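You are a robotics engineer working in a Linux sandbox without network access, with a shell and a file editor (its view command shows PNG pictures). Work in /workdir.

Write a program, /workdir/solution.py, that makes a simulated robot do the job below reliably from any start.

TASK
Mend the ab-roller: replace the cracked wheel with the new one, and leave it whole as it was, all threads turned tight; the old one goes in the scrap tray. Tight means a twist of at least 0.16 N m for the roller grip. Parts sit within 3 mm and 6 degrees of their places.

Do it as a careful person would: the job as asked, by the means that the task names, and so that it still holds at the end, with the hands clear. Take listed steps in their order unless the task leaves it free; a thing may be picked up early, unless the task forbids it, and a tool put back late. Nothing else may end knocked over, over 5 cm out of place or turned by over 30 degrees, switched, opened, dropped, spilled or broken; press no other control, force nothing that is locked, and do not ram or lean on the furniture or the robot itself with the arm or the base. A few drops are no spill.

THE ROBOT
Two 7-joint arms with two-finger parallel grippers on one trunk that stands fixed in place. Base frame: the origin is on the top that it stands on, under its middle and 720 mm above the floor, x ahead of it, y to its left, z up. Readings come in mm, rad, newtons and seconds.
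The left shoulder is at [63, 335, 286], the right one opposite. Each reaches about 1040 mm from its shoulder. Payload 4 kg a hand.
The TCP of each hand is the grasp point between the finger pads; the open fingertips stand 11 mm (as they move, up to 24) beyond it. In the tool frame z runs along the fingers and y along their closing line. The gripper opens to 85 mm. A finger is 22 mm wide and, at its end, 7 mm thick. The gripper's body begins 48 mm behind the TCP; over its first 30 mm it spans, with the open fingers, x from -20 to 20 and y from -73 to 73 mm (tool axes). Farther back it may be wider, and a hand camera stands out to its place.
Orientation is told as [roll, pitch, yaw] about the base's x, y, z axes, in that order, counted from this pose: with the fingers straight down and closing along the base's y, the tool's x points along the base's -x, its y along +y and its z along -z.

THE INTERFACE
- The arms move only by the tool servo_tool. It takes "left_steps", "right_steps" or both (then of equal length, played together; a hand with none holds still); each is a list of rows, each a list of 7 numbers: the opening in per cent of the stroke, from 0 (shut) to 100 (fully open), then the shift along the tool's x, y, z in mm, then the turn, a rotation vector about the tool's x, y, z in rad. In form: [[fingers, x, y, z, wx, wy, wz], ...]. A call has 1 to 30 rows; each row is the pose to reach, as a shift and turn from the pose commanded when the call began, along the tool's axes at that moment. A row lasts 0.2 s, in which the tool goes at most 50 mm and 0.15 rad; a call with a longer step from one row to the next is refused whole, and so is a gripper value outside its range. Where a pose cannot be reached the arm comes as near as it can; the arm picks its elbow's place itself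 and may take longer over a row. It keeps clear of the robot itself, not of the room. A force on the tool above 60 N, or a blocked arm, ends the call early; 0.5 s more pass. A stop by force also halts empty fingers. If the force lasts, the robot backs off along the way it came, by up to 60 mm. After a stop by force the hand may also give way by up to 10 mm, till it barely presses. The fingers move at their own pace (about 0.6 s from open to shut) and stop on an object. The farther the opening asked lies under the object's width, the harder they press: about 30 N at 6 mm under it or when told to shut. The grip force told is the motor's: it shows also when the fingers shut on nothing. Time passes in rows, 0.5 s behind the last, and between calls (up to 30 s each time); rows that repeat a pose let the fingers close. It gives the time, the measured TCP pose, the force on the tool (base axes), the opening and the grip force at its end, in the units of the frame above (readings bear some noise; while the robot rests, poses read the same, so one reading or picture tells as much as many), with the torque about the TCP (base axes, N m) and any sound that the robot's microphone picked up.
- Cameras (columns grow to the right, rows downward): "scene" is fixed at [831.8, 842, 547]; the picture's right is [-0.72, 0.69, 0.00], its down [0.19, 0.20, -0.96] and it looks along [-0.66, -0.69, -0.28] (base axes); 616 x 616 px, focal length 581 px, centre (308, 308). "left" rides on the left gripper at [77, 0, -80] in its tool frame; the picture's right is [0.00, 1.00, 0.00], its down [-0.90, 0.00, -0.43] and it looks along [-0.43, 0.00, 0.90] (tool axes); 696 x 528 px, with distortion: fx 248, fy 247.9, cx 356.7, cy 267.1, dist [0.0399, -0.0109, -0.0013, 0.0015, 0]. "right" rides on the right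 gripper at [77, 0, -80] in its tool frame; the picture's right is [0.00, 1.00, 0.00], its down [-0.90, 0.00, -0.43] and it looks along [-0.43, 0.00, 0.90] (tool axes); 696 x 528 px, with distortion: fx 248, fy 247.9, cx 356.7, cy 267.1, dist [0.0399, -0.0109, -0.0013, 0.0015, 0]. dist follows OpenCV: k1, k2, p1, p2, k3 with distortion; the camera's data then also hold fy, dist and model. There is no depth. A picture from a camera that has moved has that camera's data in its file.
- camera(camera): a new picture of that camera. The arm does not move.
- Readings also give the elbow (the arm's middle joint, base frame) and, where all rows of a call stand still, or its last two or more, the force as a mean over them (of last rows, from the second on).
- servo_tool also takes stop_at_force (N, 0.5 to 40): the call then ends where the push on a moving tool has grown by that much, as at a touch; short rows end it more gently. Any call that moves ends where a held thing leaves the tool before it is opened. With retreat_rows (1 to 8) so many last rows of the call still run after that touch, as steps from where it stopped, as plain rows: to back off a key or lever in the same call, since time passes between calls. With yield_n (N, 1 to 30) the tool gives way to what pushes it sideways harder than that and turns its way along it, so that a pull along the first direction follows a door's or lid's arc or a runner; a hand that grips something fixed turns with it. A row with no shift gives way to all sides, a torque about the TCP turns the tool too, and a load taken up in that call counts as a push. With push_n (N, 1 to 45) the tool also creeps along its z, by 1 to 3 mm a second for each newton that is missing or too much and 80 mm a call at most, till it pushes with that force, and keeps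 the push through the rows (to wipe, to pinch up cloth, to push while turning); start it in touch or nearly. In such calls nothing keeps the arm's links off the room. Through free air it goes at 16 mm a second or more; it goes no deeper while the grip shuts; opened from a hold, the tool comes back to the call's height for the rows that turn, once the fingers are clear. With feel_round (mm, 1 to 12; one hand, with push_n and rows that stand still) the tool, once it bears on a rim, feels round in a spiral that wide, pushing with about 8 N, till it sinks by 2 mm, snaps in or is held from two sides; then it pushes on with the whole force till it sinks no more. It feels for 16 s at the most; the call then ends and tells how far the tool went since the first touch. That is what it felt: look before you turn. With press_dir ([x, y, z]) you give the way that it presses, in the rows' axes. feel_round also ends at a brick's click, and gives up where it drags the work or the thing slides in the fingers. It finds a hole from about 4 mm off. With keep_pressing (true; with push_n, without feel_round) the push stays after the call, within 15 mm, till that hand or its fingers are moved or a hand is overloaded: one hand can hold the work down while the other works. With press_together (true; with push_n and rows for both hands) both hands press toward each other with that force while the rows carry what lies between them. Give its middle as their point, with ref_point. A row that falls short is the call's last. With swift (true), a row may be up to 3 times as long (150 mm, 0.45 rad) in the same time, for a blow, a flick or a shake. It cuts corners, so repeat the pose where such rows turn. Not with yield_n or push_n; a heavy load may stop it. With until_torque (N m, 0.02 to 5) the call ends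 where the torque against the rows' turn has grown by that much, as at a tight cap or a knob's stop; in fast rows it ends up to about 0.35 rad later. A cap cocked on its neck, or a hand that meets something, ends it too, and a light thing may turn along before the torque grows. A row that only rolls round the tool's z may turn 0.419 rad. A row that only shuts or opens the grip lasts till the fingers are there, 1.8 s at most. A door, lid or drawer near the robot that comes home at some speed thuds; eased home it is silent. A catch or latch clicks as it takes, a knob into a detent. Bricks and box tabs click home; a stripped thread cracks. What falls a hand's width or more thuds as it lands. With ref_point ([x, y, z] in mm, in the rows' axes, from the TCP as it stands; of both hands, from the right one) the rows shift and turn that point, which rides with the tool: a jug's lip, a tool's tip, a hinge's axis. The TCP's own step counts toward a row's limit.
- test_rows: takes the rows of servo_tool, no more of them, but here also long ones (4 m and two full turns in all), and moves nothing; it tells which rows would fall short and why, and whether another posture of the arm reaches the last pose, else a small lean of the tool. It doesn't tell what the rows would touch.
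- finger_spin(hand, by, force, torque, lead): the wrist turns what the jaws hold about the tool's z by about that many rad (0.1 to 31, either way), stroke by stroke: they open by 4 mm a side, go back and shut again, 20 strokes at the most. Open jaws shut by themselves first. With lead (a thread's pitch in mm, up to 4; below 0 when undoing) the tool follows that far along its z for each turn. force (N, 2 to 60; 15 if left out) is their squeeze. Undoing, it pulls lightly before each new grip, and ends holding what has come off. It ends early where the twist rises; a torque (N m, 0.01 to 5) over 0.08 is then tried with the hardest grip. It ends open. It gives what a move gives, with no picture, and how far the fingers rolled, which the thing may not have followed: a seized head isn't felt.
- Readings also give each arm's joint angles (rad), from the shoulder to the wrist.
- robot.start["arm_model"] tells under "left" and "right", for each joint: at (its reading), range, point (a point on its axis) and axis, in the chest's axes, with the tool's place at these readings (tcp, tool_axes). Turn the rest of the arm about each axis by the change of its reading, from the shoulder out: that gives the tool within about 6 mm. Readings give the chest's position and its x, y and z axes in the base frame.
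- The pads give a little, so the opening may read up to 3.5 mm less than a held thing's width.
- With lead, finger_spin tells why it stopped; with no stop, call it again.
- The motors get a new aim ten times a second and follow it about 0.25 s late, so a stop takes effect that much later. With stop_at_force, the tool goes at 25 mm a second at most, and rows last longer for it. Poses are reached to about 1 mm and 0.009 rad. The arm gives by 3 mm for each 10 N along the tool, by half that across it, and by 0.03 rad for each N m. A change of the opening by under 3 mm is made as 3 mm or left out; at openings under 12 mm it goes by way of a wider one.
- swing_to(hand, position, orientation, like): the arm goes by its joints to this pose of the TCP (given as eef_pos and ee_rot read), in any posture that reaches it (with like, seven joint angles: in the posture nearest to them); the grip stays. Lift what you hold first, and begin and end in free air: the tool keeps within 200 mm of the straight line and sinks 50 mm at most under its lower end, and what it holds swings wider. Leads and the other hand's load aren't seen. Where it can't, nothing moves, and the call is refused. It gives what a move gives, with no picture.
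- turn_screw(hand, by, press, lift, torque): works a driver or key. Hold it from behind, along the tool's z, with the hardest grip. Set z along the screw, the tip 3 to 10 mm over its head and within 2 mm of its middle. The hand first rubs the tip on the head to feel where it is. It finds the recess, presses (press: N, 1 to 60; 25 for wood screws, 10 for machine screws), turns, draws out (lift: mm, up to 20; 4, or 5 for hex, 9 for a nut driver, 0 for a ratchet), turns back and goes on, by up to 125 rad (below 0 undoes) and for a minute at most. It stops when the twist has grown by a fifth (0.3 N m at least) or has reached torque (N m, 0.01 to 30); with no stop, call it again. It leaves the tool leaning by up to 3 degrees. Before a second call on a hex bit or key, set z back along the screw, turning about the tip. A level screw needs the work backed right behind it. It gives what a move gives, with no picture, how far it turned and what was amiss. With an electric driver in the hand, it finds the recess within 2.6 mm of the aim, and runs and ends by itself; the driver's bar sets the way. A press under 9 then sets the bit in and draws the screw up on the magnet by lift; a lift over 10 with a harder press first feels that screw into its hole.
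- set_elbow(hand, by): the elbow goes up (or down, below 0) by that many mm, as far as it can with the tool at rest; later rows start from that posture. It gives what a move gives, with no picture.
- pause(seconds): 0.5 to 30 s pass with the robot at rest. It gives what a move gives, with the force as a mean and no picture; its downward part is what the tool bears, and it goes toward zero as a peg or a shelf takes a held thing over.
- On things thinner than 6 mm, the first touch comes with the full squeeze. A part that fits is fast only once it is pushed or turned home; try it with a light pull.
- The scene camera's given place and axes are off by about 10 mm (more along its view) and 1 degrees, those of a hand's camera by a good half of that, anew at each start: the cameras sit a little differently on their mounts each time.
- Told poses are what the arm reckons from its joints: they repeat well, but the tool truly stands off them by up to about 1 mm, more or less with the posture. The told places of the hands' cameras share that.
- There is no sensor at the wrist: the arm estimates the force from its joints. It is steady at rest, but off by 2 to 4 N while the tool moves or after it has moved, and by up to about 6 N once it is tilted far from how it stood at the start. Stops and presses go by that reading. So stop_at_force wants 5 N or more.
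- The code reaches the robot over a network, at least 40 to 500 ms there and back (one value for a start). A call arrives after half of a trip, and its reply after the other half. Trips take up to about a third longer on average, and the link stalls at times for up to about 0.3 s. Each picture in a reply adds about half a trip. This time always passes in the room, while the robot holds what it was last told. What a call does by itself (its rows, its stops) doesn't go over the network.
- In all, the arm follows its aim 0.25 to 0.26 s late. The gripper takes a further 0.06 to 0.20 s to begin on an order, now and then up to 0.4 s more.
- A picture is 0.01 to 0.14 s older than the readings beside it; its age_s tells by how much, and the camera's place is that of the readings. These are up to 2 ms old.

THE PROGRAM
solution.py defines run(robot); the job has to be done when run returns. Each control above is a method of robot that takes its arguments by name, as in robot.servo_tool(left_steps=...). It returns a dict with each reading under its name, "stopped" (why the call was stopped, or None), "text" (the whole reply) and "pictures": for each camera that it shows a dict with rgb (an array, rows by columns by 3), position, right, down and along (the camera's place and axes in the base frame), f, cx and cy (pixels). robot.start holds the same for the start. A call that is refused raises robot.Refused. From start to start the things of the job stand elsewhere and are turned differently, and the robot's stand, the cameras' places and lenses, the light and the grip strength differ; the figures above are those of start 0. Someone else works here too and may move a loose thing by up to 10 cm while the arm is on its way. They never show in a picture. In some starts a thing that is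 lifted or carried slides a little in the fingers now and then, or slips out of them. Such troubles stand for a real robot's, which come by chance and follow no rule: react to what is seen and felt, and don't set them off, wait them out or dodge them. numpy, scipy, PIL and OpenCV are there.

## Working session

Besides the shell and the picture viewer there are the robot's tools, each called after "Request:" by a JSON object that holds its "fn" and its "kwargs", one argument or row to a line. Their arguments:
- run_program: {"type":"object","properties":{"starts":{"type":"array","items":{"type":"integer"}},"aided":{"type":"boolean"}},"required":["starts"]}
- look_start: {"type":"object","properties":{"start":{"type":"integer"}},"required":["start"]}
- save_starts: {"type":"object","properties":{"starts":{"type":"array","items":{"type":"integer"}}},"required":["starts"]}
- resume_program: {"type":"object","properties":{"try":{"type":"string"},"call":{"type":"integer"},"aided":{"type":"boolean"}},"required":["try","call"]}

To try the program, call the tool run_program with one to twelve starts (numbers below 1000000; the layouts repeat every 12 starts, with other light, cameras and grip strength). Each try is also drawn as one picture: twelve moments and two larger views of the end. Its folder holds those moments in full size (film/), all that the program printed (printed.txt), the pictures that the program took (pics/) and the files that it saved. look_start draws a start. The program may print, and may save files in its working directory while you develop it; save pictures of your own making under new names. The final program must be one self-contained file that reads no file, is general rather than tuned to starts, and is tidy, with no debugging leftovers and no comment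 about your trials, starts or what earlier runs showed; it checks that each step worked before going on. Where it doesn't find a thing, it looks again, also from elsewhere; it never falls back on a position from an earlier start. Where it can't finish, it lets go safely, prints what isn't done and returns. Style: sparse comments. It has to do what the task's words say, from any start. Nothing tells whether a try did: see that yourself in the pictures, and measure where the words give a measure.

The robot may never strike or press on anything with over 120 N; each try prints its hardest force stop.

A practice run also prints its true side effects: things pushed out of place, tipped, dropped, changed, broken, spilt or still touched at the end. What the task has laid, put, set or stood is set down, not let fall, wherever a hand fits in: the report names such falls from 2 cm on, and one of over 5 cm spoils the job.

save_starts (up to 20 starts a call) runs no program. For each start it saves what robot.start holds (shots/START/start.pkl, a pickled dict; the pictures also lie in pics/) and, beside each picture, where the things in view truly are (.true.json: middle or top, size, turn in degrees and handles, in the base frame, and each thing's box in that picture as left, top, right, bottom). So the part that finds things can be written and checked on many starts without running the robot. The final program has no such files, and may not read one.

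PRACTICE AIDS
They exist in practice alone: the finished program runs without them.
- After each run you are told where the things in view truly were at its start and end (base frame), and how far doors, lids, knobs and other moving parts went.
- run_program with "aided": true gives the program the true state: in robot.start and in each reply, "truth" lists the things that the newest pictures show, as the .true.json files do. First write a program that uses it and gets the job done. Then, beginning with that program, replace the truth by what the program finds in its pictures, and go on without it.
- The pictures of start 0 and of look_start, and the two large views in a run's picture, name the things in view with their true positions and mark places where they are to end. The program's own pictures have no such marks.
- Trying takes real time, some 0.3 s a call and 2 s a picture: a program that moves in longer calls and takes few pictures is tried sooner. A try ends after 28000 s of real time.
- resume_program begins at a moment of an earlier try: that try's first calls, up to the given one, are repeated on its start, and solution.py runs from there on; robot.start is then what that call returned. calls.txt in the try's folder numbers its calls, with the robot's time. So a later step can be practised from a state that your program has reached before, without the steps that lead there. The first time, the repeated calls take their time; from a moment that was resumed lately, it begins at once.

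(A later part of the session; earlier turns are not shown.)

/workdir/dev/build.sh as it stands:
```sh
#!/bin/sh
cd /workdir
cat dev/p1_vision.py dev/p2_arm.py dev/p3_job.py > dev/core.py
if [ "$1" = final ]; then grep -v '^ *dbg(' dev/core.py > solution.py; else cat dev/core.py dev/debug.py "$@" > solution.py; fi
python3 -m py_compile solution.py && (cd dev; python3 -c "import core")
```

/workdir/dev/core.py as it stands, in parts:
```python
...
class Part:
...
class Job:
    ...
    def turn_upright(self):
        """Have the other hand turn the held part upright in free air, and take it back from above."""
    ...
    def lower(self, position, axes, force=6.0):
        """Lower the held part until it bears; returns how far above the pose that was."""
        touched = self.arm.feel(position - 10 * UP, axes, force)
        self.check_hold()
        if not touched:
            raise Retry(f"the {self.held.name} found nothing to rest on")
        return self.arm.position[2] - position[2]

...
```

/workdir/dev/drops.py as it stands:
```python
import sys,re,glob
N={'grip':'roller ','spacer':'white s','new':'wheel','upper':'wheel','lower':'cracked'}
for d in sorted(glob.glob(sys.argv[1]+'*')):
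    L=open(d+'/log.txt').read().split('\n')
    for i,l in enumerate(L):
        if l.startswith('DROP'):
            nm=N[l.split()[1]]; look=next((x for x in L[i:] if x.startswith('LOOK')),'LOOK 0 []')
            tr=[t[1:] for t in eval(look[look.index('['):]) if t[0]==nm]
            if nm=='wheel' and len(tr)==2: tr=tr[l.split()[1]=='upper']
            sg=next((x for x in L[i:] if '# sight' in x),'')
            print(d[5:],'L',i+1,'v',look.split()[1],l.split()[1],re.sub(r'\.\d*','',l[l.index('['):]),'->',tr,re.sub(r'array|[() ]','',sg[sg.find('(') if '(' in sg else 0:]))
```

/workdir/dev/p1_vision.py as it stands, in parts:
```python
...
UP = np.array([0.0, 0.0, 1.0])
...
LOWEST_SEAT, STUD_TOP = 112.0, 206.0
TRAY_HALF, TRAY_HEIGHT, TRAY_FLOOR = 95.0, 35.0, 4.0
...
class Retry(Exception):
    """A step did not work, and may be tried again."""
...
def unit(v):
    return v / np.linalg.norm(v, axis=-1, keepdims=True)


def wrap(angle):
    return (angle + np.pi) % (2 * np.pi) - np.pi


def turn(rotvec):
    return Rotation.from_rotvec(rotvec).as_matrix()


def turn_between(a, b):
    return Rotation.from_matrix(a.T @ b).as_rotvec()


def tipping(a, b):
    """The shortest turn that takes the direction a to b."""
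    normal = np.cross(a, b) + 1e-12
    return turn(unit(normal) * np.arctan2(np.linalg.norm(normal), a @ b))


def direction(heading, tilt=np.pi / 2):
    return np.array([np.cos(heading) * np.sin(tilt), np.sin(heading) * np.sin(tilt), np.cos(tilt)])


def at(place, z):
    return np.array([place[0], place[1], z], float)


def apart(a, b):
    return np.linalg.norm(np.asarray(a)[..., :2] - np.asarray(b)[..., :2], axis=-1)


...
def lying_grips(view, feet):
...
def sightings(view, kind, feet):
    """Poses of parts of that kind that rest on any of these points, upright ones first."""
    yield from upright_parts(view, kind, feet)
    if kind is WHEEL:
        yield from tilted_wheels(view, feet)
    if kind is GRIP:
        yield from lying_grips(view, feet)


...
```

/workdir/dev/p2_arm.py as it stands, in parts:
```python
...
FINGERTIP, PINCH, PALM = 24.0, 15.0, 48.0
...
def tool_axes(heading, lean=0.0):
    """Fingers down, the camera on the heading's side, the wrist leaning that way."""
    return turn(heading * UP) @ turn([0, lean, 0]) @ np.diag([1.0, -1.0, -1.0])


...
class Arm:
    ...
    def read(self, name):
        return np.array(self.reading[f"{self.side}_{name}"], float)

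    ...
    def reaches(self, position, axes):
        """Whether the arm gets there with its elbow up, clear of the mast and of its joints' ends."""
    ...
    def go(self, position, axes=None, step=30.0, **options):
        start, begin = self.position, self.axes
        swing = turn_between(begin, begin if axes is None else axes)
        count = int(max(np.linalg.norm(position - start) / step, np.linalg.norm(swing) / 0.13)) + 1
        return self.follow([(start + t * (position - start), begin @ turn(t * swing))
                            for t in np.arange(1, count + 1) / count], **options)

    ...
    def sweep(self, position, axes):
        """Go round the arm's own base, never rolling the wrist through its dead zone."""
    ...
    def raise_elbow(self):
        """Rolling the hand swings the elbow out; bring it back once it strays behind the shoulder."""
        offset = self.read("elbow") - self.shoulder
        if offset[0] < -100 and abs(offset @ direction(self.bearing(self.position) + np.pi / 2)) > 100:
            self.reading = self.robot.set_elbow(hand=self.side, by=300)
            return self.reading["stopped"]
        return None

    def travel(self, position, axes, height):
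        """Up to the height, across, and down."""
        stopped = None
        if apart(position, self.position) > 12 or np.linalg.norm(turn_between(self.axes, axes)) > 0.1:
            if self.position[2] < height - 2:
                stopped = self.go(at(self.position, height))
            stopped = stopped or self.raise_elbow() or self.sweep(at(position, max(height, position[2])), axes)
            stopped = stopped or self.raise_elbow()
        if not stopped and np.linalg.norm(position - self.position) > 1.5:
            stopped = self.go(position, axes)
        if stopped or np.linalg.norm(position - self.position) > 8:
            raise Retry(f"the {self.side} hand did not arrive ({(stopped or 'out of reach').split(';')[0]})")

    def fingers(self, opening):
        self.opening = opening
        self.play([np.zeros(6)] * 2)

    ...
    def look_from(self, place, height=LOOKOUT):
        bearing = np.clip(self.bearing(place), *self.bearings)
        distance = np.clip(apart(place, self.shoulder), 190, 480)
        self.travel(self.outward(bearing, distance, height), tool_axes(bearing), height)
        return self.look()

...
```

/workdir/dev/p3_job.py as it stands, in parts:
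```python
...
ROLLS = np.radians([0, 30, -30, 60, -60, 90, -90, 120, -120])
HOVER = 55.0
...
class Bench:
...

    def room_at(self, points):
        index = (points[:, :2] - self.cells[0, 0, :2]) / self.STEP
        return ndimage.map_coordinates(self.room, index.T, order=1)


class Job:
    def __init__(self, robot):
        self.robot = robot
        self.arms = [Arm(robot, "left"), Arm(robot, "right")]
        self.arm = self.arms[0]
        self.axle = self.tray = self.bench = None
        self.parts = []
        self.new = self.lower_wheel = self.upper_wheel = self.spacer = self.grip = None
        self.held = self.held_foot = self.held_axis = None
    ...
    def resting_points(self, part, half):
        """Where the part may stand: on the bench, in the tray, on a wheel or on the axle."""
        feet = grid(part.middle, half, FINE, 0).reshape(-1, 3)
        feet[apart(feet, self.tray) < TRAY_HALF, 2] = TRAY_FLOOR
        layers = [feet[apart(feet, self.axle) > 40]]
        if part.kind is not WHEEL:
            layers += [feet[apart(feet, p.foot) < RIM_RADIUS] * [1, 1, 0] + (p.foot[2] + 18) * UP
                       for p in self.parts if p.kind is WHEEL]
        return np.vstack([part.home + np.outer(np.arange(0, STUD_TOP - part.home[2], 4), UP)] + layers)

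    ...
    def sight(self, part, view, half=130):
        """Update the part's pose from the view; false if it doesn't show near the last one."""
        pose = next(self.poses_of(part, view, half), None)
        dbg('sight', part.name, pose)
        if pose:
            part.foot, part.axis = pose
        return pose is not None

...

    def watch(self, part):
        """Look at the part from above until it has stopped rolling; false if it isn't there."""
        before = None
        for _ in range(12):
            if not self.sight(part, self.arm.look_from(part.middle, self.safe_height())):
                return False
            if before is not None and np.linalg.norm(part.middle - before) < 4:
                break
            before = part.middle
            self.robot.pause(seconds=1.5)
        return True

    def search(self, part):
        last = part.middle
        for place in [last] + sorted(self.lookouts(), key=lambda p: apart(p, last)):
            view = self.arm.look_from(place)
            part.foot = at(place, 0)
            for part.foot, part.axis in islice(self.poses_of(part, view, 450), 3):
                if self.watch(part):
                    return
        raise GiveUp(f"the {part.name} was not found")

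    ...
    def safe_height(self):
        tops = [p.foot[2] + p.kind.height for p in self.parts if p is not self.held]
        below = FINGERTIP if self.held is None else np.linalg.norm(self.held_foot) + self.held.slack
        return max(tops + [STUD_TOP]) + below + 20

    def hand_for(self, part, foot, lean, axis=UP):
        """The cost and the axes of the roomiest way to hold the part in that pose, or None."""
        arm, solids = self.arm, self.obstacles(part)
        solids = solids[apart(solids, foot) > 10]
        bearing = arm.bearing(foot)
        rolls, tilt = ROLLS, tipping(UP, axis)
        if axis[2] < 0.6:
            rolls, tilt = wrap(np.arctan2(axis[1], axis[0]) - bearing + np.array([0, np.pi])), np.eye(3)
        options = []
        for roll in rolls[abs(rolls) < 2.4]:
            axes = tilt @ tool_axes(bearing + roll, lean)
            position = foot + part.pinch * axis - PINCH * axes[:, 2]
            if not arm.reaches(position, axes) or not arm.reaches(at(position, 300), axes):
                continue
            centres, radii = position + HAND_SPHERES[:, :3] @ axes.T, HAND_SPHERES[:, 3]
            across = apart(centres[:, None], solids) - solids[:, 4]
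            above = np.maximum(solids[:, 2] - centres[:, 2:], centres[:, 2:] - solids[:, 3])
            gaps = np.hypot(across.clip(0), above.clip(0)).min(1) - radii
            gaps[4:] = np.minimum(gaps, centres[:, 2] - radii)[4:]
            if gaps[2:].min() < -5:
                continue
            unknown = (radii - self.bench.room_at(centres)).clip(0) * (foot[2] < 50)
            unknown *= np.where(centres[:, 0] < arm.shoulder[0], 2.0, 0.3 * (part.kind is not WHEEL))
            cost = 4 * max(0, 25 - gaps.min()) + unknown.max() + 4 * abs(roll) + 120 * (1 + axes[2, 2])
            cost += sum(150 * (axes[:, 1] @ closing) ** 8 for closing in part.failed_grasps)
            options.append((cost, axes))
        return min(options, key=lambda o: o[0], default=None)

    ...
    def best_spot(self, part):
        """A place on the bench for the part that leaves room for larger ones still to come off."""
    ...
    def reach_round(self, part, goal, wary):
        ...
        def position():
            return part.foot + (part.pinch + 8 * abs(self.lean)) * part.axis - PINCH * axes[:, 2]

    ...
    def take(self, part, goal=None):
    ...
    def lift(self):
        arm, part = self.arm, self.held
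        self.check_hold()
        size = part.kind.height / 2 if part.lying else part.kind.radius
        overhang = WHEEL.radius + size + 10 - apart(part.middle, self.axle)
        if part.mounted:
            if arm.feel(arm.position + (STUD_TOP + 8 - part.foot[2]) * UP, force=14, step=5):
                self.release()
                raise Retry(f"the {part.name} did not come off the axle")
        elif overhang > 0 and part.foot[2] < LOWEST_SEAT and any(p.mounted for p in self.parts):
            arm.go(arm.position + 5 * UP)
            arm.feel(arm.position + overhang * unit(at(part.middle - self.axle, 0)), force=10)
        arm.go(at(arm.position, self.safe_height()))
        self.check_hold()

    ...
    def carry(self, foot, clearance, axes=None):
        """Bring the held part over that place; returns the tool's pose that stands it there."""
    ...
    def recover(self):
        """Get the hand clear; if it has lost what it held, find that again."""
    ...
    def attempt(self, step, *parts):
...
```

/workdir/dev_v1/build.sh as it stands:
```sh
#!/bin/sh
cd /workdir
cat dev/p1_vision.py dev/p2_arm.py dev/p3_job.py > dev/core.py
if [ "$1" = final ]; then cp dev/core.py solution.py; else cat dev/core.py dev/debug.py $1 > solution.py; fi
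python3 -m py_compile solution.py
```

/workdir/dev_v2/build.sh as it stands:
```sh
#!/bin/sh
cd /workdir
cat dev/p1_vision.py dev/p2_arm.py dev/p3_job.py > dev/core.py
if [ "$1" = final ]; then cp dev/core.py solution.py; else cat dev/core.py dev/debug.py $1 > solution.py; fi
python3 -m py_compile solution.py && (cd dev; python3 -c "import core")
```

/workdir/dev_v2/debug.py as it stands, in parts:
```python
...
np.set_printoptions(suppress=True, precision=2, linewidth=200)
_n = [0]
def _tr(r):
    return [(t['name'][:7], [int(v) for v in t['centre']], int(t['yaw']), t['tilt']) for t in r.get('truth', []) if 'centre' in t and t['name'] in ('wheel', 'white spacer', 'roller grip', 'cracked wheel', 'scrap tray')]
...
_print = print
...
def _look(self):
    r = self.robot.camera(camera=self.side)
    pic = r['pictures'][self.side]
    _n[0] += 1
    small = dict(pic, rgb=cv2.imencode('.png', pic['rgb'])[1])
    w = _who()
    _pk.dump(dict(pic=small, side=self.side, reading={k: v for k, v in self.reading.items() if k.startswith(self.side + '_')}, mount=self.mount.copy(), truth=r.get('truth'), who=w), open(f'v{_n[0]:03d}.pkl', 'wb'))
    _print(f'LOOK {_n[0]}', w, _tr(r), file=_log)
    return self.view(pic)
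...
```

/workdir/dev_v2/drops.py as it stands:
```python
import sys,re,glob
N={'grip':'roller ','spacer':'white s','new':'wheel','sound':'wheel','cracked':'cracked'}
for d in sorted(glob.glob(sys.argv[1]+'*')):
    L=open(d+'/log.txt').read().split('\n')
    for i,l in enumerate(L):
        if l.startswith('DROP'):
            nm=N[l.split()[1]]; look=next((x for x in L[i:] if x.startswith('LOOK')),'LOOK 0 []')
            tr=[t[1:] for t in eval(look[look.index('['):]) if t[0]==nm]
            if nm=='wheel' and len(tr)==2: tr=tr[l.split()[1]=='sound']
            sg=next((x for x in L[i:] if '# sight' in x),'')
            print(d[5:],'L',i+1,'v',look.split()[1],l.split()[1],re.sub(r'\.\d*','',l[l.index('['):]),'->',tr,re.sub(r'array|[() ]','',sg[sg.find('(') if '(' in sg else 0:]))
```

```bash
cd /workdir; python3 dev/drops.py runs/021; for s in 0 1 4; do echo == $s; sed -n '/^DROP/,$p' runs/021_start$s/log.txt | sed "s/('wheel'[^)]*), //g; s/('white s'[^)]*), //; s/, ('cracked[^)]*)//; s/, ('scrap[^)]*)//; s/array//g; s/  */ /g" | cut -c1-170 | head -$([ $s = 0 ] && echo 48 || echo 22); done
```

```text
021_start0 L 91 v 9 grip [191 -12 351] -> [([151, -20, 253], -109, 0)] [136.59,37.56,224.5],[0.22,-0.97,-0.05]
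021_start1 L 96 v 10 grip [ 305 -654   352] -> [([189, -474, -670], -56, 180)] [634.88,-702.08,20.5],[0.09,0.99,-0.05]
021_start4 L 94 v 9 grip [296 -90 351 ] -> [([202, -89, 19], -4, 93)] [204.98,-34.06,20.5],[-0.05,-1.,-0.05]
== 0
DROP grip set_down>carry>travel>sweep [191.6 -12.8 351.8]
## Trouble: the left hand did not arrive (the held thing left the tool)
176.5 _mend>recover>fingers>_play3 [191.6 -12.7 351.7] F [ 0.7 -0.6 1.9] Mz -0.01 w 54.8 0.1 q [ 2.1 0.2 1.1 1.6 -0.2 1.5 -0.9] e [ 24 251 698] 
178.1 look_from>travel>go>_play3 [192. -12.7 450.5] F [1.1 0.9 1.2] Mz 0.11 w 54.8 0.1 q [ 2.1 0.2 1.1 1.3 -0.2 1.8 -0.9] e [ 26 249 696] 
180.8 look_from>travel>sweep>_play3 [191.7 -13.2 450.2] F [ 0.3 -0.2 0.1] Mz 0.1 w 54.8 0.1 q [ 1.9 0.2 0.9 1.3 -0.1 1.8 0.2] e [ 39 254 698] 
LOOK 9 _mend>recover>search>look_from [('roller ', [151, -20, 253], -109, 0)]
184.0 look_from>travel>sweep>_play3 [175.4 -94.4 249.2] F [0. 0.7 0.9] Mz 0.07 w 54.8 0.1 q [ 1.9 0.4 0.8 1.6 -0.3 1.2 0.3] e [ 16 153 665] 
LOOK 10 recover>search>watch>look_from [('roller ', [151, -20, 253], -109, 0)]
 # sight grip (([136.59, 37.56, 224.5 ]), ([ 0.22, -0.97, -0.05]))
188.7 look_from>travel>go>_play3 [175.1 -94.2 368.6] F [ 2. -0.4 -0.9] Mz 0.06 w 54.8 0.1 q [ 1.9 0.4 0.9 1.3 -0.3 1.6 0.3] e [ 21 180 677] 
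190.2 look_from>travel>sweep>_play3 [147.9 -10.7 368.2] F [1.1 0.7 1.3] Mz 0.13 w 54.8 0.0 q [ 2. 0.1 0.8 1.6 -0.1 1.5 0.1] e [ 46 286 703] 
LOOK 11 recover>search>watch>look_from [('roller ', [151, -20, 253], -109, 0)]
 # sight grip (([151.01, -20.67, 204. ]), ([0., 0., 1.]))
194.1 look_from>travel>go>_play3 [151.4 -20.4 348.8] F [ 0.1 -1.4 0.6] Mz 0.03 w 54.8 0.1 q [ 2. 0.1 0.8 1.6 -0.1 1.4 0.1] e [ 39 269 702] 
LOOK 12 recover>search>watch>look_from [('roller ', [151, -20, 253], -109, 0)]
 # sight grip (([150.81, -20.73, 204. ]), ([0., 0., 1.]))
 # spot upper wheel [305.72 440.71 0. ] [11.02]
 # spot grip [325.72 45.71 0. ] [30.]
196.5 look_from>travel>go>_play3 [150.6 -20.8 449.4] F [-0.3 -0.7 0.1] Mz 0.18 w 54.8 0.0 q [ 2. 0.1 0.9 1.3 -0.1 1.8 0.1] e [ 38 266 701] 
198.5 look_from>travel>sweep>_play3 [326.3 46.1 450.6] F [-0.4 1.1 0.2] Mz 0.17 w 54.8 0.0 q [ 1.5 0.3 1.1 1.2 -0.2 1.8 0.3] e [ 71 213 690] 
LOOK 13 _mend>put_aside>check_room>look_from [('roller ', [151, -20, 253], -109, 0)]
203.0 clasp_grip>travel>sweep>_play3 [151. -18.7 346. ] F [ 1. 0.1 -0.8] Mz 0.08 w 51.9 0.0 q [ 1.8 0.1 0.6 1.6 -0.1 1.4 1.6] e [ 54 278 702] 
204.0 clasp_grip>travel>go>_play3 [150.8 -19.6 340.3] F [0.4 0.9 0.6] Mz 0.1 w 51.9 0.0 q [ 1.8 0.1 0.6 1.6 -0.1 1.4 1.6] e [ 52 273 703] 
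207.3 clasp_grip>feel>go>_play3 [151.2 -19.1 285.3] F [-0.1 -0.4 1.4] Mz 0.21 w 51.9 0.0 q [ 1.8 0.2 0.6 1.8 -0.1 1.2 1.7] e [ 48 257 699] 
208.9 clasp_grip>clasp>fingers>_play3 [151.2 -19.6 285.7] F [-0.1 -2.4 1.3] Mz 0.23 w 31.9 29.8 q [ 1.8 0.2 0.6 1.8 -0.1 1.2 1.7] e [ 48 257 699] 
212.2 take>unscrew>roll>_play3 [150.4 -19.8 287.2] F [-0.9 -1.9 2.6] Mz -0.48 w 31.7 30.2 q [ 2.4 0.7 1.9 1.8 -0.7 1.6 -0.6] e [-133 116 592] 
213.7 take>unscrew>comes_free>_play3 [151.1 -19.3 289.7] F [-0.5 0.9 1.2] Mz -0.08 w 31.7 29.8 q [ 2.4 0.7 1.9 1.8 -0.7 1.6 -0.7] e [-133 117 592] 
214.9 lift>feel>go>_play3 [150.3 -19.5 296. ] F [-0.2 -0.5 0.3] Mz -0.09 w 31.7 29.8 q [ 2.4 0.7 1.9 1.8 -0.7 1.6 -0.7] e [-131 118 595] 
216.1 take>lift>go>_play3 [150.9 -19.3 353. ] F [0.2 0.1 0.1] Mz 0.02 w 31.7 29.4 q [ 2.4 0.7 1.9 1.6 -0.6 1.7 -0.7] e [-118 134 613] 
 # spot upper wheel [305.72 440.71 0. ] [11.02]
 # spot grip [325.72 45.71 0. ] [30.]
ELBOW 2.5 put_aside>set_down>carry>travel [-118 134 613] [ 3 255 696] [ 0.1 0. -0.1] [ 2.3 0.2 1.3 1.6 -0.2 1.5 -1.3] ['left hand out of reach, approached as far as the a
222.1 carry>travel>sweep>_play3 [324.8 46.6 352.2] F [ 1.4 -1.6 -0.5] Mz 0.1 w 31.7 29.5 q [ 1.5 0.2 0.9 1.5 -0.2 1.5 0.7] e [ 71 229 693] 
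224.7 carry>travel>go>_play3 [326.1 46.6 136.5] F [ 0.8 1.3 -0.6] Mz 0.09 w 31.7 30.5 q [ 1.4 0.5 0.8 2. -0.5 0.9 1. ] e [105 129 652] 
LOOK 14 put_aside>set_down>carry>inspect_hold [('roller ', [326, 46, 103], 163, 0)]
226.2 set_down>carry>go>_play3 [325.7 46.8 126.9] F [ 0. -0.1 0.4] Mz 0.14 w 31.7 30.0 q [ 1.4 0.5 0.8 2. -0.5 0.8 1. ] e [107 125 650] 
229.7 lower>feel>go>_play3 [325.3 46.7 83.9] F [ 2. -0.2 1.9] Mz 0.11 w 31.7 29.8 q [ 1.3 0.6 0.7 2. -0.6 0.7 1.1] e [128 101 632] ['TOUCH']
231.1 set_down>release>fingers>_play3 [325.2 46. 84.1] F [ 2.8 -0.6 1.2] Mz 0.06 w 51.7 0.1 q [ 1.3 0.6 0.7 2. -0.6 0.7 1.1] e [127 100 632] 
232.3 release>back_off>go>_play3 [324.8 46.4 139.2] F [ 0.9 -0.2 1.2] Mz 0.07 w 51.7 0.1 q [ 1.4 0.5 0.8 2. -0.5 0.9 1. ] e [105 135 655] 
LOOK 15 _mend>put_aside>set_down [('roller ', [325, 46, 50], 164, 0)]
 # sight grip (([325.4, 45.6, 0. ]), ([0., 0., 1.]))
## Done: the roller has its new wheel, its grip is tight, and the old wheel lies in the tray.
== 1
DROP grip set_down>carry>travel>sweep [ 305.9 -654. 352.7]
## Trouble: the right hand did not arrive (the held thing left the tool)
168.7 _mend>recover>fingers>_play3 [ 305.9 -654. 352.7] F [ 0.6 -0.9 -0.8] Mz -0.11 w 55.0 0.1 q [-0.6 0.2 0.4 1.5 -0.1 1.5 0.1] e [ 138 -391 695] 
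170.2 look_from>travel>go>_play3 [ 305.6 -653.4 449.8] F [ 0.3 -0.2 0.3] Mz 0.03 w 55.0 0.0 q [-0.6 0.2 0.4 1.1 -0.1 1.8 0.1] e [ 140 -393 693] 
LOOK 10 _mend>recover>search>look_from [('roller ', [189, -474, -670], -56, 180)]
175.5 look_from>travel>sweep>_play3 [ 509.6 -498.5 249.8] F [ 0.6 -0.3 -1.1] Mz 0.01 w 55.0 0.1 q [-0.2 0.4 0.2 1.5 -0.1 1.2 0.1] e [ 237 -377 664] 
LOOK 11 recover>search>watch>look_from [('roller ', [189, -474, -670], -56, 180)]
 # sight grip (([ 634.88, -702.08, 20.5 ]), ([ 0.09, 0.99, -0.05]))
179.5 look_from>travel>sweep>_play3 [ 479.6 -563.6 249.1] F [ 1.5 0.8 -0.5] Mz -0.01 w 55.0 0.1 q [-0.4 0.5 0.2 1.5 -0.1 1.2 0.1] e [ 231 -399 663] 
LOOK 12 recover>search>watch>look_from [('roller ', [189, -474, -670], -56, 180)]
 # sight grip (([ 612.1 , -743.53, 20.5 ]), ([ 0.03, 1. , -0.05]))
183.4 look_from>travel>sweep>_play3 [ 461.1 -593.5 250.8] F [ 0.3 0.6 -0.5] Mz -0.12 w 55.0 0.2 q [-0.4 0.5 0.3 1.5 -0.1 1.2 0.1] e [ 227 -410 663] 
LOOK 13 recover>search>watch>look_from [('roller ', [189, -474, -670], -56, 180)]
 # sight grip (([ 595.47, -780.43, 20.5 ]), ([ 0.07, 1. , -0.05]))
187.9 look_from>travel>sweep>_play3 [ 446.4 -616. 249.9] F [ 1. 0.6 -1.6] Mz 0.04 w 55.0 0.0 q [-0.5 0.5 0.3 1.5 -0.1 1.2 0.1] e [ 226 -417 663] 
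LOOK 14 recover>search>watch>look_from [('roller ', [189, -474, -670], -56, 180)]
 # sight grip (([ 582.59, -800.4 , 20.5 ]), ([ 0.09, 0.99, -0.05]))
192.2 look_from>travel>sweep>_play3 [ 434.6 -629.7 249.9] F [0.4 1.1 0. ] Mz 0.1 w 55.0 0.1 q [-0.5 0.5 0.3 1.5 -0.1 1.2 0.1] e [ 223 -421 663] 
LOOK 15 recover>search>watch>look_from [('roller ', [189, -474, -670], -56, 180)]
 # sight grip (([ 573.54, -812.98, 20.5 ]), ([ 0.08, 1. , -0.05]))
195.9 look_from>travel>go>_play3 [ 428.5 -637.9 250.1] F [ 1.2 1.9 -0.5] Mz 0.02 w 55.0 0.0 q [-0.5 0.5 0.3 1.5 -0.1 1.2 0.1] e [ 221 -424 663] 
LOOK 16 recover>search>watch>look_from [('roller ', [189, -474, -670], -56, 180)]
== 4
DROP grip set_down>carry>travel>sweep [296.2 -90.6 351. ]
## Trouble: the left hand did not arrive (the held thing left the tool)
171.1 _mend>recover>fingers>_play3 [296.1 -90.5 351.6] F [ 1.1 1.2 -2.9] Mz 0.06 w 55.2 0.0 q [ 1.5 0.5 0.8 1.2 -0.3 1.6 0.1] e [ 76 134 657] 
172.5 look_from>travel>go>_play3 [294.9 -90.1 450. ] F [ 1.3 -0.6 -1.9] Mz -0.1 w 55.2 0.1 q [ 1.4 0.5 0.8 0.8 -0.4 1.9 0.1] e [ 95 129 654] 
173.6 look_from>travel>sweep>_play3 [295.6 -89.3 449.9] F [-0.4 -1.2 -1.9] Mz -0.06 w 55.2 0.1 q [ 1.4 0.5 0.8 0.8 -0.4 1.9 0.2] e [ 98 132 654] 
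LOOK 9 _mend>recover>search>look_from [('roller ', [202, -89, 19], -4, 93)]
177.2 look_from>travel>sweep>_play3 [203.6 -85.8 250.3] F [-0.6 0.7 -1.4] Mz -0.12 w 55.2 0.1 q [ 1.7 0.4 0.7 1.6 -0.3 1.2 0.3] e [ 37 158 668] 
LOOK 10 recover>search>watch>look_from [('roller ', [202, -89, 19], -4, 93)]
 # sight grip (([204.98, -34.06, 20.5 ]), ([-0.05, -1. , -0.05]))
180.6 look_from>travel>go>_play3 [201.7 -83.7 250. ] F [ 1.3 0.2 -0.9] Mz -0.05 w 55.2 0.0 q [ 1.7 0.4 0.7 1.6 -0.3 1.2 0.3] e [ 38 161 670] 
LOOK 11 recover>search>watch>look_from [('roller ', [202, -89, 19], -4, 93)]
 # sight grip (([205.23, -34.34, 20.5 ]), ([-0.05, -1. , -0.05]))
 # spot upper wheel [ 150.16 -200.49 0. ] [4.06]
 # spot grip [315.16 -95.49 0. ] [30.]
183.4 look_from>travel>go>_play3 [201.7 -83.2 450.6] F [-0.3 1. -2.7] Mz -0.04 w 55.2 0.0 q [ 1.7 0.4 0.8 1. -0.3 1.8 0.2] e [ 50 179 679] 
184.8 look_from>travel>sweep>_play3 [307.3 -81.4 449.9] F [-0.7 -0.3 -2.6] Mz -0.03 w 55.2 0.1 q [ 1.4 0.5 0.8 0.8 -0.4 1.9 0.3] e [103 132 655] 
LOOK 12 _mend>put_aside>check_room>look_from [('roller ', [202, -89, 19], -4, 93)]
186.5 let_go>fingers>_play3 [306.8 -81.6 449.7] F [-0.9 -0.6 -2. ] Mz -0.07 w 75.2 0.0 q [ 1.4 0.5 0.8 0.9 -0.4 1.9 0.3] e [102 132 655] 
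191.2 stand_aside>travel>sweep>_play3 [370.9 455.3 450.9] F [ 0.4 -1. -2.2] Mz 0.02 w 75.2 0.0 q [ 0.8 0.1 1.3 1.4 -0.1 1.7 0.1] e [ 97 308 705] 
192.0 stand_aside>travel>sweep>_play3 [357.1 473.4 450.2] F [ 1.5 -2. -1.2] Mz 0.03 w 75.2 0.0 q [ 0.8 0.1 1.3 1.4 -0.1 1.7 0.1] e [ 92 313 704] 
193.1 let_go>fingers>_play3 [ 357.5 -472.6 450.1] F [0.5 1.5 0.3] Mz -0.01 w 85.2 0.1 q [ 0.1 0. 0.6 1.4 -0. 1.7 0. ] e [ 81 -334 705] 
## Stopped, as the hand cannot get at the grip. Not done: taking the roller apart; scrapping the cracked wheel; mounting the wheels and the spacer; screwing the grip on t
```

View /workdir/runs/021_start0/film.png

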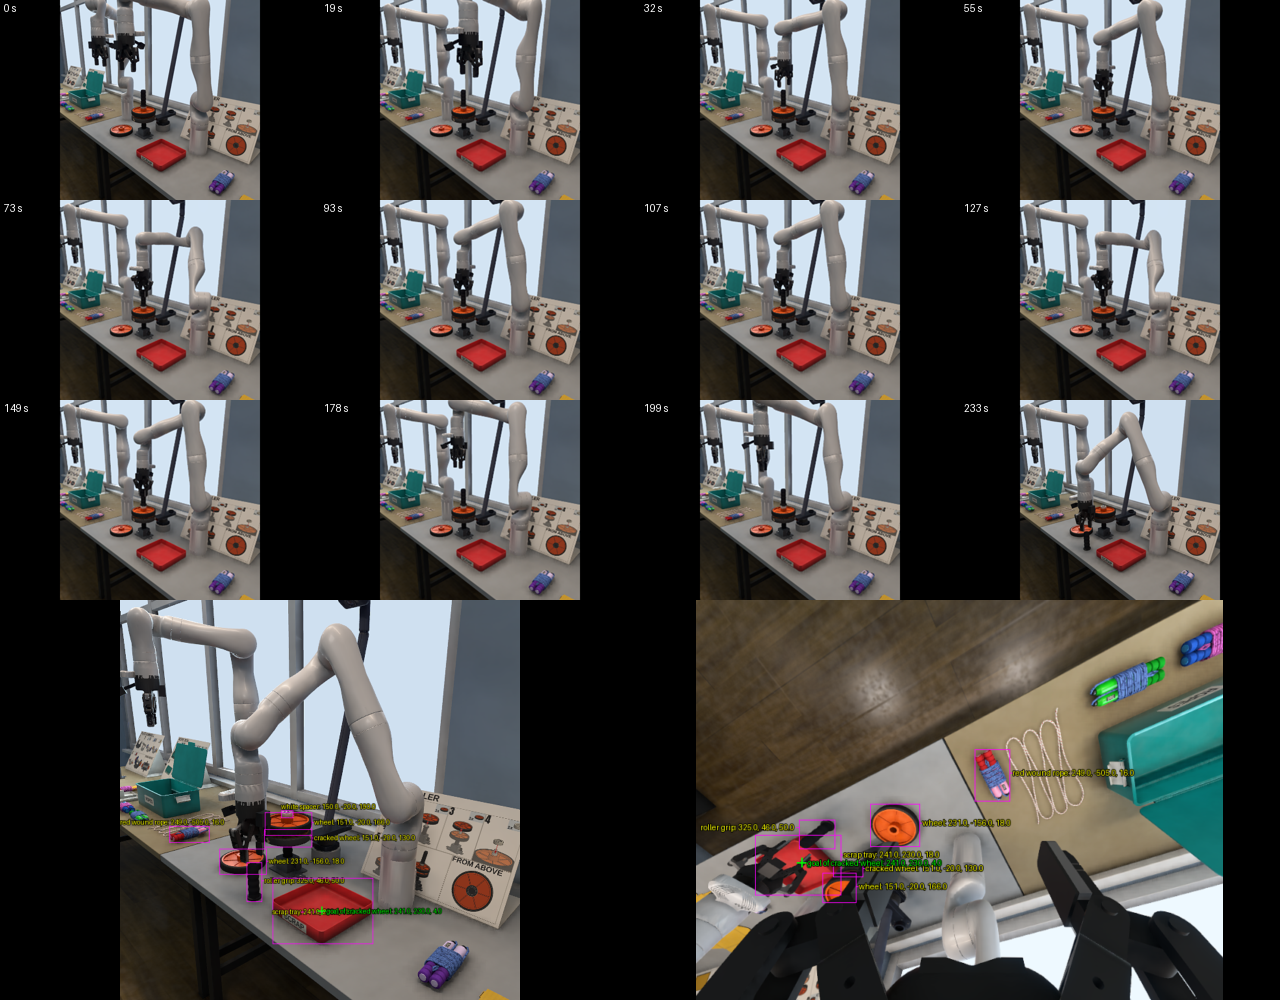

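```bash
cd /workdir/dev; cat > ed.py <<'E'
class F:
    def __init__(s,f): s.f='/workdir/dev/'+f; s.t=open(s.f).read()
    def sub(s,a,b,n=1):
        assert s.t.count(a)==n, (s.t.count(a),a)
        s.t=s.t.replace(a,b)
    def between(s,a,b,new):
        i=s.t.index(a); j=s.t.index(b,i+1); s.t=s.t[:i]+new+s.t[j:]
    def __enter__(s): return s
    def __exit__(s,e,*a):
        if e is None: open(s.f,'w').write(s.t)
E
cat > lg.sh <<'E'
#!/bin/sh
# lg.sh RUN FROM_REGEX COUNT [GREP]
sed -n "/$2/,\$p" /workdir/runs/$1/log.txt | grep -E "${4:-.}" | sed "s/array//g; s/>_play3//; s/_mend>//; s/, ('scrap[^)]*)//; s/ e \[[^]]*\]//; s/ Mz [^ ]*//; s/  */ /g; s/\[ /[/g; s/ \]/]/g" | cut -c1-${W:-170} | head -$3
E
chmod +x lg.sh
python3 - <<'E'
from ed import F
with F('p2_arm.py') as f:
    f.between('    def travel(','    def fingers(','''    def aloft(self, position, axes, height):
        """The pose at that height over this one; a lean that the wrist can't keep up there is given up."""
        rise = max(height - position[2], 0)
        if self.reaches(position + rise * UP, axes):
            return position + rise * UP, axes
        return position + rise * axes[:, 2] / axes[2, 2], tipping(axes[:, 2], -UP) @ axes

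    def rise(self, height):
        return self.position[2] < height - 2 and self.go(*self.aloft(self.position, self.axes, height))

    def travel(self, position, axes, height):
        """Up to the height, across, and down."""
        stopped = None
        if apart(position, self.position) > 12 or np.linalg.norm(turn_between(self.axes, axes)) > 0.1:
            stopped = self.rise(height) or self.raise_elbow()
            stopped = stopped or self.sweep(*self.aloft(position, axes, height)) or self.raise_elbow()
        if not stopped and np.linalg.norm(position - self.position) > 1.5:
            stopped = self.go(position, axes)
        if stopped or np.linalg.norm(position - self.position) > 8:
            raise Retry(f"the {self.side} hand did not arrive ({(stopped or 'out of reach').split(';')[0]})")

''')
with F('p3_job.py') as f:
    f.between('    def room_at(','class Job','''    def value_at(self, chart, points):
        index = (points[:, :2] - self.cells[0, 0, :2]) / self.STEP
        return ndimage.map_coordinates(chart, index.T, order=1)


''')
    f.sub("self.bench.room_at(centres)","self.bench.value_at(self.bench.room, centres)")
    f.sub('''        feet[apart(feet, self.tray) < TRAY_HALF, 2] = TRAY_FLOOR
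''','''        feet = feet[self.bench.value_at(self.bench.inland, feet) > 0]
        feet[apart(feet, self.tray) < TRAY_HALF, 2] = TRAY_FLOOR
''')
    f.between('    def watch(','    def search(','''    def watch(self, part):
        """Look at the part from above until it has stopped rolling; false if it isn't there."""
        height, before = max(self.safe_height(), STUD_TOP + part.kind.height + 45), np.full(3, np.inf)
        for _ in range(12):
            if not self.sight(part, self.arm.look_from(part.middle, height)):
                break
            if np.linalg.norm(part.middle - before) < 4:
                return True
            before = part.middle
            self.robot.pause(seconds=1.5)
        return False

''')
    f.between('        rolls, tilt = ROLLS','            centres, radii','''        rolls, tilt = ROLLS, tipping(UP, axis)
        if axis[2] < 0.6:
            rolls = wrap(np.arctan2(axis[1], axis[0]) - bearing + np.array([0, np.pi]))
            tilt, lean = turn(lean * unit(np.cross(UP, foot + part.pinch * axis - self.axle))), 0.0
        options = []
        for roll in rolls[abs(rolls) < 2.4]:
            axes = tilt @ tool_axes(bearing + roll, lean)
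            position = foot + part.pinch * axis - PINCH * axes[:, 2]
            hover = position - HOVER * axes[:, 2]
            if not all(arm.reaches(*pose) for pose in ((position, axes), (hover, axes), arm.aloft(hover, axes, 300))):
                continue
''')
    f.sub("        arm.go(at(arm.position, self.safe_height()))\n","        arm.rise(self.safe_height())\n")
    f.sub("part.foot + (part.pinch + 8 * abs(self.lean)) * part.axis - PINCH * axes[:, 2]","part.foot + part.pinch * part.axis + 8 * abs(self.lean) * UP - PINCH * axes[:, 2]")
with F('p1_vision.py') as f:
    f.sub("        yield from lying_grips(view, feet)","        yield from lying_grips(view, feet[feet[:, 2] < STUD_TOP - 20])")
E
cat > x_lay.py <<'E'

def _mend(self):
    self.attempt(self.get_ready)
    rng = np.random.default_rng([2, int(self.robot.start['pictures']['scene']['rgb'].sum())])
    self.take(self.grip)
    spot = self.best_spot(self.grip)
    p, a = self.carry(spot, HOVER)
    self.arm.go(p + 15 * UP, turn(0.45 * direction(rng.uniform(0, 6.28))) @ a)
    self.arm.fingers(85); self.arm.go(p + 150 * UP, a)
    _print('DROP', 'grip', 'x', self.arm.position, file=_log)
    self.recover()
    self.attempt(self.put_aside, self.grip)
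Job.mend = _mend
E
cd ..; dev/build.sh dev/x_lay.py
```

```text
(no output)
```

Request:
{"fn": "run_program", "kwargs": {
  "starts": [0,1],
  "aided": true
}}

```text
start 0: the program ran to its end; ended at 209 s after 104 calls; force stops 0; side effects: none; picture: runs/022_start0/film.png
truly, at the start (base frame, mm): wheel middle [231.0, -156.0, 18.0], turned 144.0 degrees; wheel middle [151.0, -20.0, 166.0], turned 90.0 degrees; white spacer middle [150.0, -20.0, 190.0], turned 90.0 degrees; roller grip middle [151.0, -20.0, 246.0], turned 90.0 degrees; cracked wheel middle [151.0, -20.0, 130.0], turned 90.0 degrees; scrap top [241.0, 230.0, 4.0], turned 90.0 degrees
truly, at the end (base frame, mm): wheel middle [232.0, -156.0, 18.0], turned 144.0 degrees; wheel middle [151.0, -20.0, 166.0], turned 90.0 degrees; white spacer middle [150.0, -20.0, 190.0], turned 90.0 degrees; roller grip middle [83.0, -283.0, 18.0], turned 87.0 degrees; cracked wheel middle [151.0, -20.0, 130.0], turned 90.0 degrees; scrap top [241.0, 230.0, 4.0], turned 90.0 degrees; red wound rope middle [249.0, -505.0, 16.0], turned 93.0 degrees
Stopped, as the hand cannot get at the grip. Not done: taking the roller apart; scrapping the cracked wheel; mounting the wheels and the spacer; screwing the grip on tight.

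start 1: the program ran to its end; ended at 261 s after 148 calls; force stops 0; side effects: none; picture: runs/022_start1/film.png
truly, at the start (base frame, mm): wheel middle [147.0, -744.0, 18.0], turned -137.0 degrees; wheel middle [151.0, -520.0, 166.0], turned 90.0 degrees; white spacer middle [150.0, -520.0, 190.0], turned 90.0 degrees; roller grip middle [151.0, -520.0, 246.0], turned 90.0 degrees; cracked wheel middle [151.0, -520.0, 130.0], turned 90.0 degrees; scrap top [241.0, -270.0, 4.0], turned 90.0 degrees
truly, at the end (base frame, mm): wheel middle [147.0, -744.0, 18.0], turned -137.0 degrees; wheel middle [151.0, -520.0, 166.0], turned 90.0 degrees; white spacer middle [150.0, -520.0, 190.0], turned 90.0 degrees; roller grip middle [305.0, -819.0, 50.0], turned 171.0 degrees; cracked wheel middle [151.0, -520.0, 130.0], turned 90.0 degrees; scrap top [241.0, -270.0, 4.0], turned 90.0 degrees; red wound rope middle [249.0, -1005.0, 16.0], turned 93.0 degrees; spare cord middle [180.0, -1143.0, 2.0]; yellow prize box right front ear middle [330.0, 505.0, 2.0], turned to -0.0 degrees (shut 90.0, open 0.0)
truly, parts that move: yellow prize box front wall turns from 90 (shut) to 0 (open) degrees: 0 at the start, 0 to 0 on the way, 0 at the end; yellow prize box right front ear turns from 90 (shut) to 0 (open) degrees: -0 at the start, -0 to -0 on the way, -0 at the end
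Done: the roller has its new wheel, its grip is tight, and the old wheel lies in the tray.
```

```bash
cd /workdir; python3 - <<'E'
import sys; sys.path.insert(0,'dev')
from ed import F
with F('debug.py') as f:
    f.sub("_print(f'LOOK {_n[0]}', w, _tr(r), file=_log)","t = _tr(r); new = [x for x in t if x not in _seen]; _seen[:] = t + [x for x in _seen if x[0] not in [y[0] for y in t]]\n    _print(f'LOOK {_n[0]}', w, new, file=_log)")
    f.sub("_n = [0]","_n = [0]; _seen = []")
E
W=400 dev/lg.sh 022_start1 '^DROP' 70 | sed "s/('wheel'[^)]*), //g; s/('white s'[^)]*), //; s/, ('cracked[^)]*)//" | grep -v "look_from>travel" | cut -c1-150; echo; W=400 dev/lg.sh 022_start0 '^DROP' 20 'LOOK|sight'| sed "s/('wheel'[^)]*), //g; s/('white s'[^)]*), //; s/, ('cracked[^)]*)//"; python3 dev/util.py 4 0.55 $(ls runs/022_start1/v01[2-9].pkl)
```

```text
DROP grip x [305.5 -653.1 231.4]
166.1 recover>fingers [305.7 -653.1 231.1] F [0.2 0.6 -0.8] w 84.6 0.1 q [-0.8 0.3 0.2 1.8 -0. 1.1 0.1] 
167.2 recover>back_off>go [305.9 -653.1 286.7] F [2.3 0.8 0.1] w 84.6 0.1 q [-0.8 0.3 0.2 1.6 -0. 1.3 0.] 
LOOK 10 recover>search>look_from [('roller ', [299, -622, 18], -153, 92)]
LOOK 11 recover>search>watch>look_from [('roller ', [299, -622, 18], -153, 92)]
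 # sight grip (([320.56, -665.53, 20.5]), ([-0.43, 0.9 , -0.05]))
LOOK 12 recover>search>watch>look_from [('roller ', [299, -622, 18], -153, 92)]
 # sight grip (([320.68, -665.42, 20.5]), ([-0.44, 0.9 , -0.05]))
 # spot upper wheel [-59.88 -673.87 0.] [51.59]
 # spot grip [305.12 -653.87 0.] [50.]
LOOK 13 put_aside>check_room>look_from [('roller ', [299, -622, 18], -153, 92)]
LOOK 14 put_aside>check_room>look_from [('roller ', [299, -622, 18], -153, 92)]
LOOK 15 put_aside>check_room>look_from [('roller ', [299, -622, 18], -153, 92)]
LOOK 16 put_aside>check_room>look_from [('roller ', [299, -622, 18], -153, 92)]
LOOK 17 put_aside>check_room>look_from [('roller ', [299, -622, 18], -153, 92)]
 # spot upper wheel [-59.88 -673.87 0.] [51.59]
 # spot grip [305.12 -818.87 0.] [47.32]
LOOK 18 put_aside>check_room>look_from [('roller ', [299, -622, 18], -153, 92)]
 # plan grip -0.0 [0.44 -0.9 0.] [0. 0. -1.]
196.8 <genexpr>>reach_round>travel>sweep [293. -605.6 250.5] F [-0.2 1. 0.7] w 51.9 0.0 q [-0.7 0.2 0.2 1.9 -0. 1.1 -0.2] 
198.7 <genexpr>>reach_round>travel>go [291.8 -605.7 86.7] F [0.9 -0.5 -1.3] w 51.9 0.1 q [-0.8 0.5 0.2 2.1 -0.1 0.6 -0.1] 
LOOK 19 approach><genexpr>>reach_round>stays [('roller ', [299, -622, 18], -153, 92)]
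 # sight grip (([320.4 , -664.45, 20.5]), ([-0.44, 0.9 , -0.05]))
202.0 <genexpr>>reach_round>feel>go [291.1 -605.5 32.3] F [1.2 -0.7 0.6] w 51.9 0.0 q [-0.8 0.6 0.1 2.2 -0.2 0.4 -0.1] 
LOOK 20 approach><genexpr>>reach_round>stays [('roller ', [299, -622, 18], -153, 92)]
 # sight grip (([321.77, -661.68, 20.5]), ([-0.46, 0.89, -0.05]))
203.8 put_aside>take>clasp>fingers [291.3 -605.7 32.7] F [1. -0.5 0.5] w 32.0 27.1 q [-0.8 0.6 0.1 2.2 -0.2 0.4 -0.1] 
206.8 take>lift>rise>go [293. -605.3 335.6] F [0.8 0.7 -0.3] w 32.0 27.6 q [-0.7 0.1 0.2 1.6 -0. 1.4 -0.2] 
210.3 turn_upright>present>travel>sweep [278.4 -254.9 415.2] F [0.1 0. -0.8] w 32.0 27.9 q [-0.2 -0.2 -0.3 1.7 -0.1 1.7 -0.5] 
LOOK 21 put_aside>take>turn_upright>inspect_hold [('roller ', [295, -260, 400], -109, 90)]
215.4 put_aside>take>turn_upright>go [340.9 -102. 405.1] F [-1.6 -2.4 0.4] w 67.1 0.0 q [0.7 0.4 0.4 2. -1.6 1.5 0.7] 
216.7 put_aside>take>turn_upright>go [338.5 -190. 399.8] F [-2.8 -3.8 0.] w 67.1 0.1 q [0.7 0.6 0.3 1.8 -1.8 1.6 0.8] 
220.9 take>turn_upright>feel>go [315.4 -255.2 400.4] F [-0.3 -3.1 1.5] w 67.1 0.1 q [0.8 0.6 0.2 1.8 -1.9 1.4 0.8] 
222.4 put_aside>take>turn_upright>fingers [315.6 -254.9 400.4] F [-0.3 -2.4 1.2] w 31.6 27.2 q [0.8 0.6 0.2 1.8 -1.9 1.4 0.8] 
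223.7 put_aside>take>turn_upright>fingers [278.7 -255.3 415.1] F [0.2 -0.2 0.] w 56.6 0.1 q [-0.2 -0.2 -0.3 1.7 -0.1 1.7 -0.5] 
225.3 put_aside>take>turn_upright>go [312.1 -265.1 530.2] F [1.1 2.2 -0.6] w 56.6 0.1 q [-0.1 -0. -0.4 1.2 -0. 2. -0.5] 
227.6 put_aside>take>turn_upright>roll [316.3 -254.2 400.] F [-0.1 -4. 0.4] w 31.6 28.0 q [0.8 0.6 0.1 1.8 -1.9 1.4 -0.7] 
LOOK 22 put_aside>take>turn_upright [('roller ', [312, -266, 417], -145, 0)]
 # handed [312.12 -265.67 372.] 0
231.8 take>turn_upright>feel>go [312.7 -265.9 452.3] F [1.5 1. 0.5] w 56.6 0.1 q [-0.2 -0.1 -0.3 1.5 -0. 1.8 -0.5] 
233.7 take>turn_upright>clasp>fingers [312.7 -266.2 453.5] F [1.5 0.5 1.2] w 32.0 27.6 q [-0.2 -0.1 -0.3 1.5 -0. 1.8 -0.5] 
235.2 put_aside>take>turn_upright>fingers [315.5 -254.6 400.5] F [-1.4 -3.3 -0.2] w 67.5 0.0 q [0.8 0.6 0.1 1.8 -1.9 1.4 -0.7] 
236.6 put_aside>take>turn_upright>go [339.1 -188.6 400.5] F [-1.3 -3.4 0.] w 67.5 0.1 q [0.6 0.6 0.1 1.8 -1.8 1.5 -0.7] 
239.9 put_aside>take>turn_upright>go [337.6 -190. 399.2] F [-0.6 -1.6 1.7] w 67.5 0.2 q [0.7 0.6 0.2 1.8 -1.8 1.5 0.8] 
244.5 put_aside>take>turn_upright>go [355.8 388.1 442.7] F [0.1 -1.1 -1.6] w 67.5 0.0 q [0.2 0. 0.6 1.4 -0.2 1.8 0.] 
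245.8 put_aside>take>turn_upright>go [357.3 473.7 449.5] F [-0.1 -0.1 0.6] w 67.5 0.1 q [0.2 0. 0.7 1.4 -0. 1.7 0.] 
 # spot upper wheel [-59.88 -673.87 0.] [51.59]
 # spot grip [305.12 -818.87 0.] [47.32]
250.5 set_down>carry>travel>sweep [366.3 -738.6 364.6] F [1.8 0.6 -2.] w 32.0 27.9 q [-0.9 0.5 0.1 1. -0.1 1.6 -0.] 
251.8 set_down>carry>travel>sweep [305.6 -818.7 352.9] F [2.9 1.2 -0.5] w 32.0 27.8 q [-1. 0.6 0.2 0.9 -0.1 1.6 0.1] 
254.0 set_down>carry>travel>go [303.8 -820. 136.6] F [0.9 0.4 0.1] w 32.0 27.9 q [-1. 0.7 0.1 1.4 -0.1 1. 0.1] 
LOOK 23 put_aside>set_down>carry>inspect_hold [('roller ', [303, -819, 100], 171, 1)]
255.3 put_aside>set_down>carry>go [305.4 -819.4 126.9] F [0.9 0.1 -0.2] w 32.0 27.7 q [-1. 0.7 0.1 1.4 -0.1 1. 0.1] 
258.5 set_down>lower>feel>go [305.5 -819.9 86.9] F [0.5 -0.5 0.8] w 32.0 27.3 q [-1. 0.8 0.1 1.4 -0.1 0.9 0.1] ['TOUCH']
259.8 put_aside>set_down>release>fingers [305.5 -819.9 86.8] F [0.3 -0.4 0.2] w 51.5 0.1 q [-1. 0.8 0.1 1.4 -0.1 0.9 0.1] 
260.8 set_down>release>back_off>go [306. -819.3 142.4] F [-0.2 -0.9 -1.3] w 51.5 0.0 q [-1. 0.7 0.1 1.4 -0.1 1.1 0.1] 
LOOK 24 put_aside>set_down [('roller ', [305, -819, 50], 171, 0)]
 # sight grip (([304.89, -819.06, 0.]), ([0., 0., 1.]))

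LOOK 9 recover>search>look_from [('roller ', [83, -283, 18], 87, 92)]
LOOK 10 recover>search>watch>look_from [('roller ', [83, -283, 18], 87, 92)]
 # sight grip (([31.29, -270.97, 20.5]), ([0.98, -0.2 , -0.05]))
LOOK 11 recover>search>watch>look_from [('roller ', [83, -283, 18], 87, 92)]
 # sight grip (([31.17, -270.41, 20.5]), ([0.98, -0.21, -0.05]))
LOOK 12 put_aside>check_room>look_from [('roller ', [83, -283, 18], 87, 92)]
```

View /tmp/z.png

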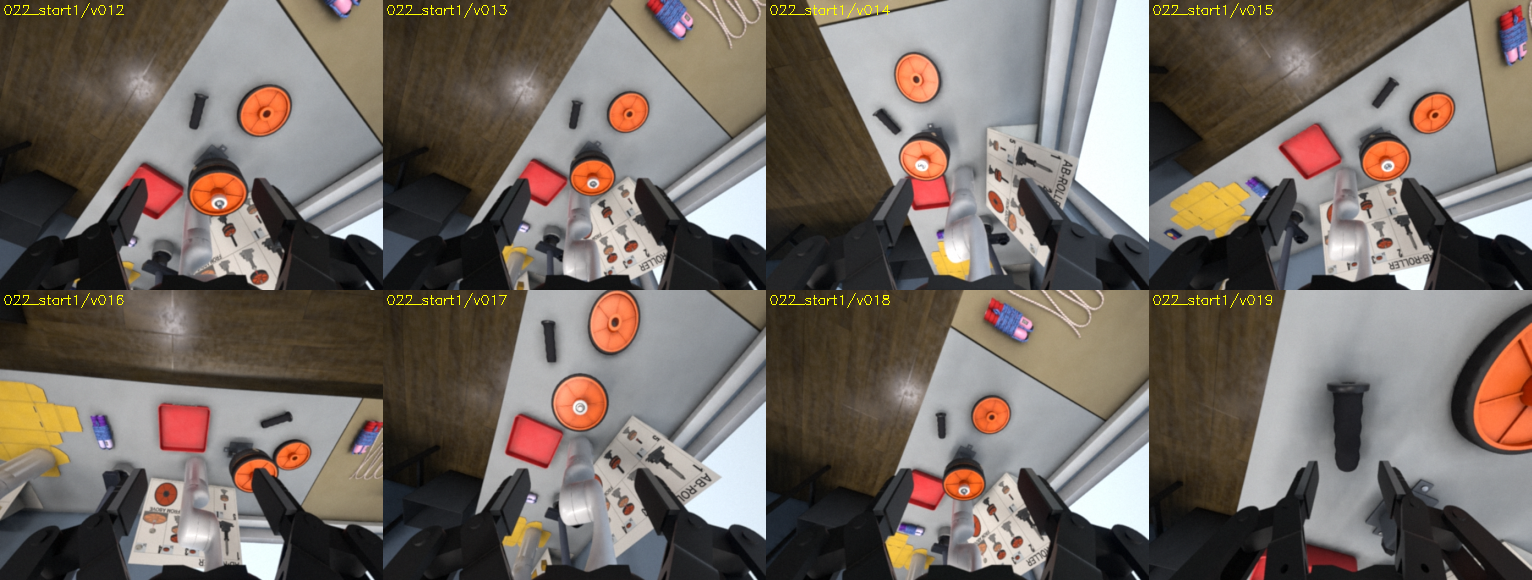

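```bash
cd /workdir; cat > dev/x_flip.py <<'E'

def _mend(self):
    self.attempt(self.get_ready)
    w = self.new
    self.take(w)
    keep = Part.pinch
    Part.pinch = property(lambda s: 25)
    self.turn_upright()
    spot = self.best_spot(w)
    self.lower(*self.carry(spot, HOVER))
    self.arm.fingers(70)
    Part.pinch = keep
    _print('DROP', 'new', 'x', self.arm.position, file=_log)
    self.recover()
    self.attempt(self.put_aside, w)
Job.mend = _mend
E
dev/build.sh dev/x_flip.py
```

```text
(no output)
```

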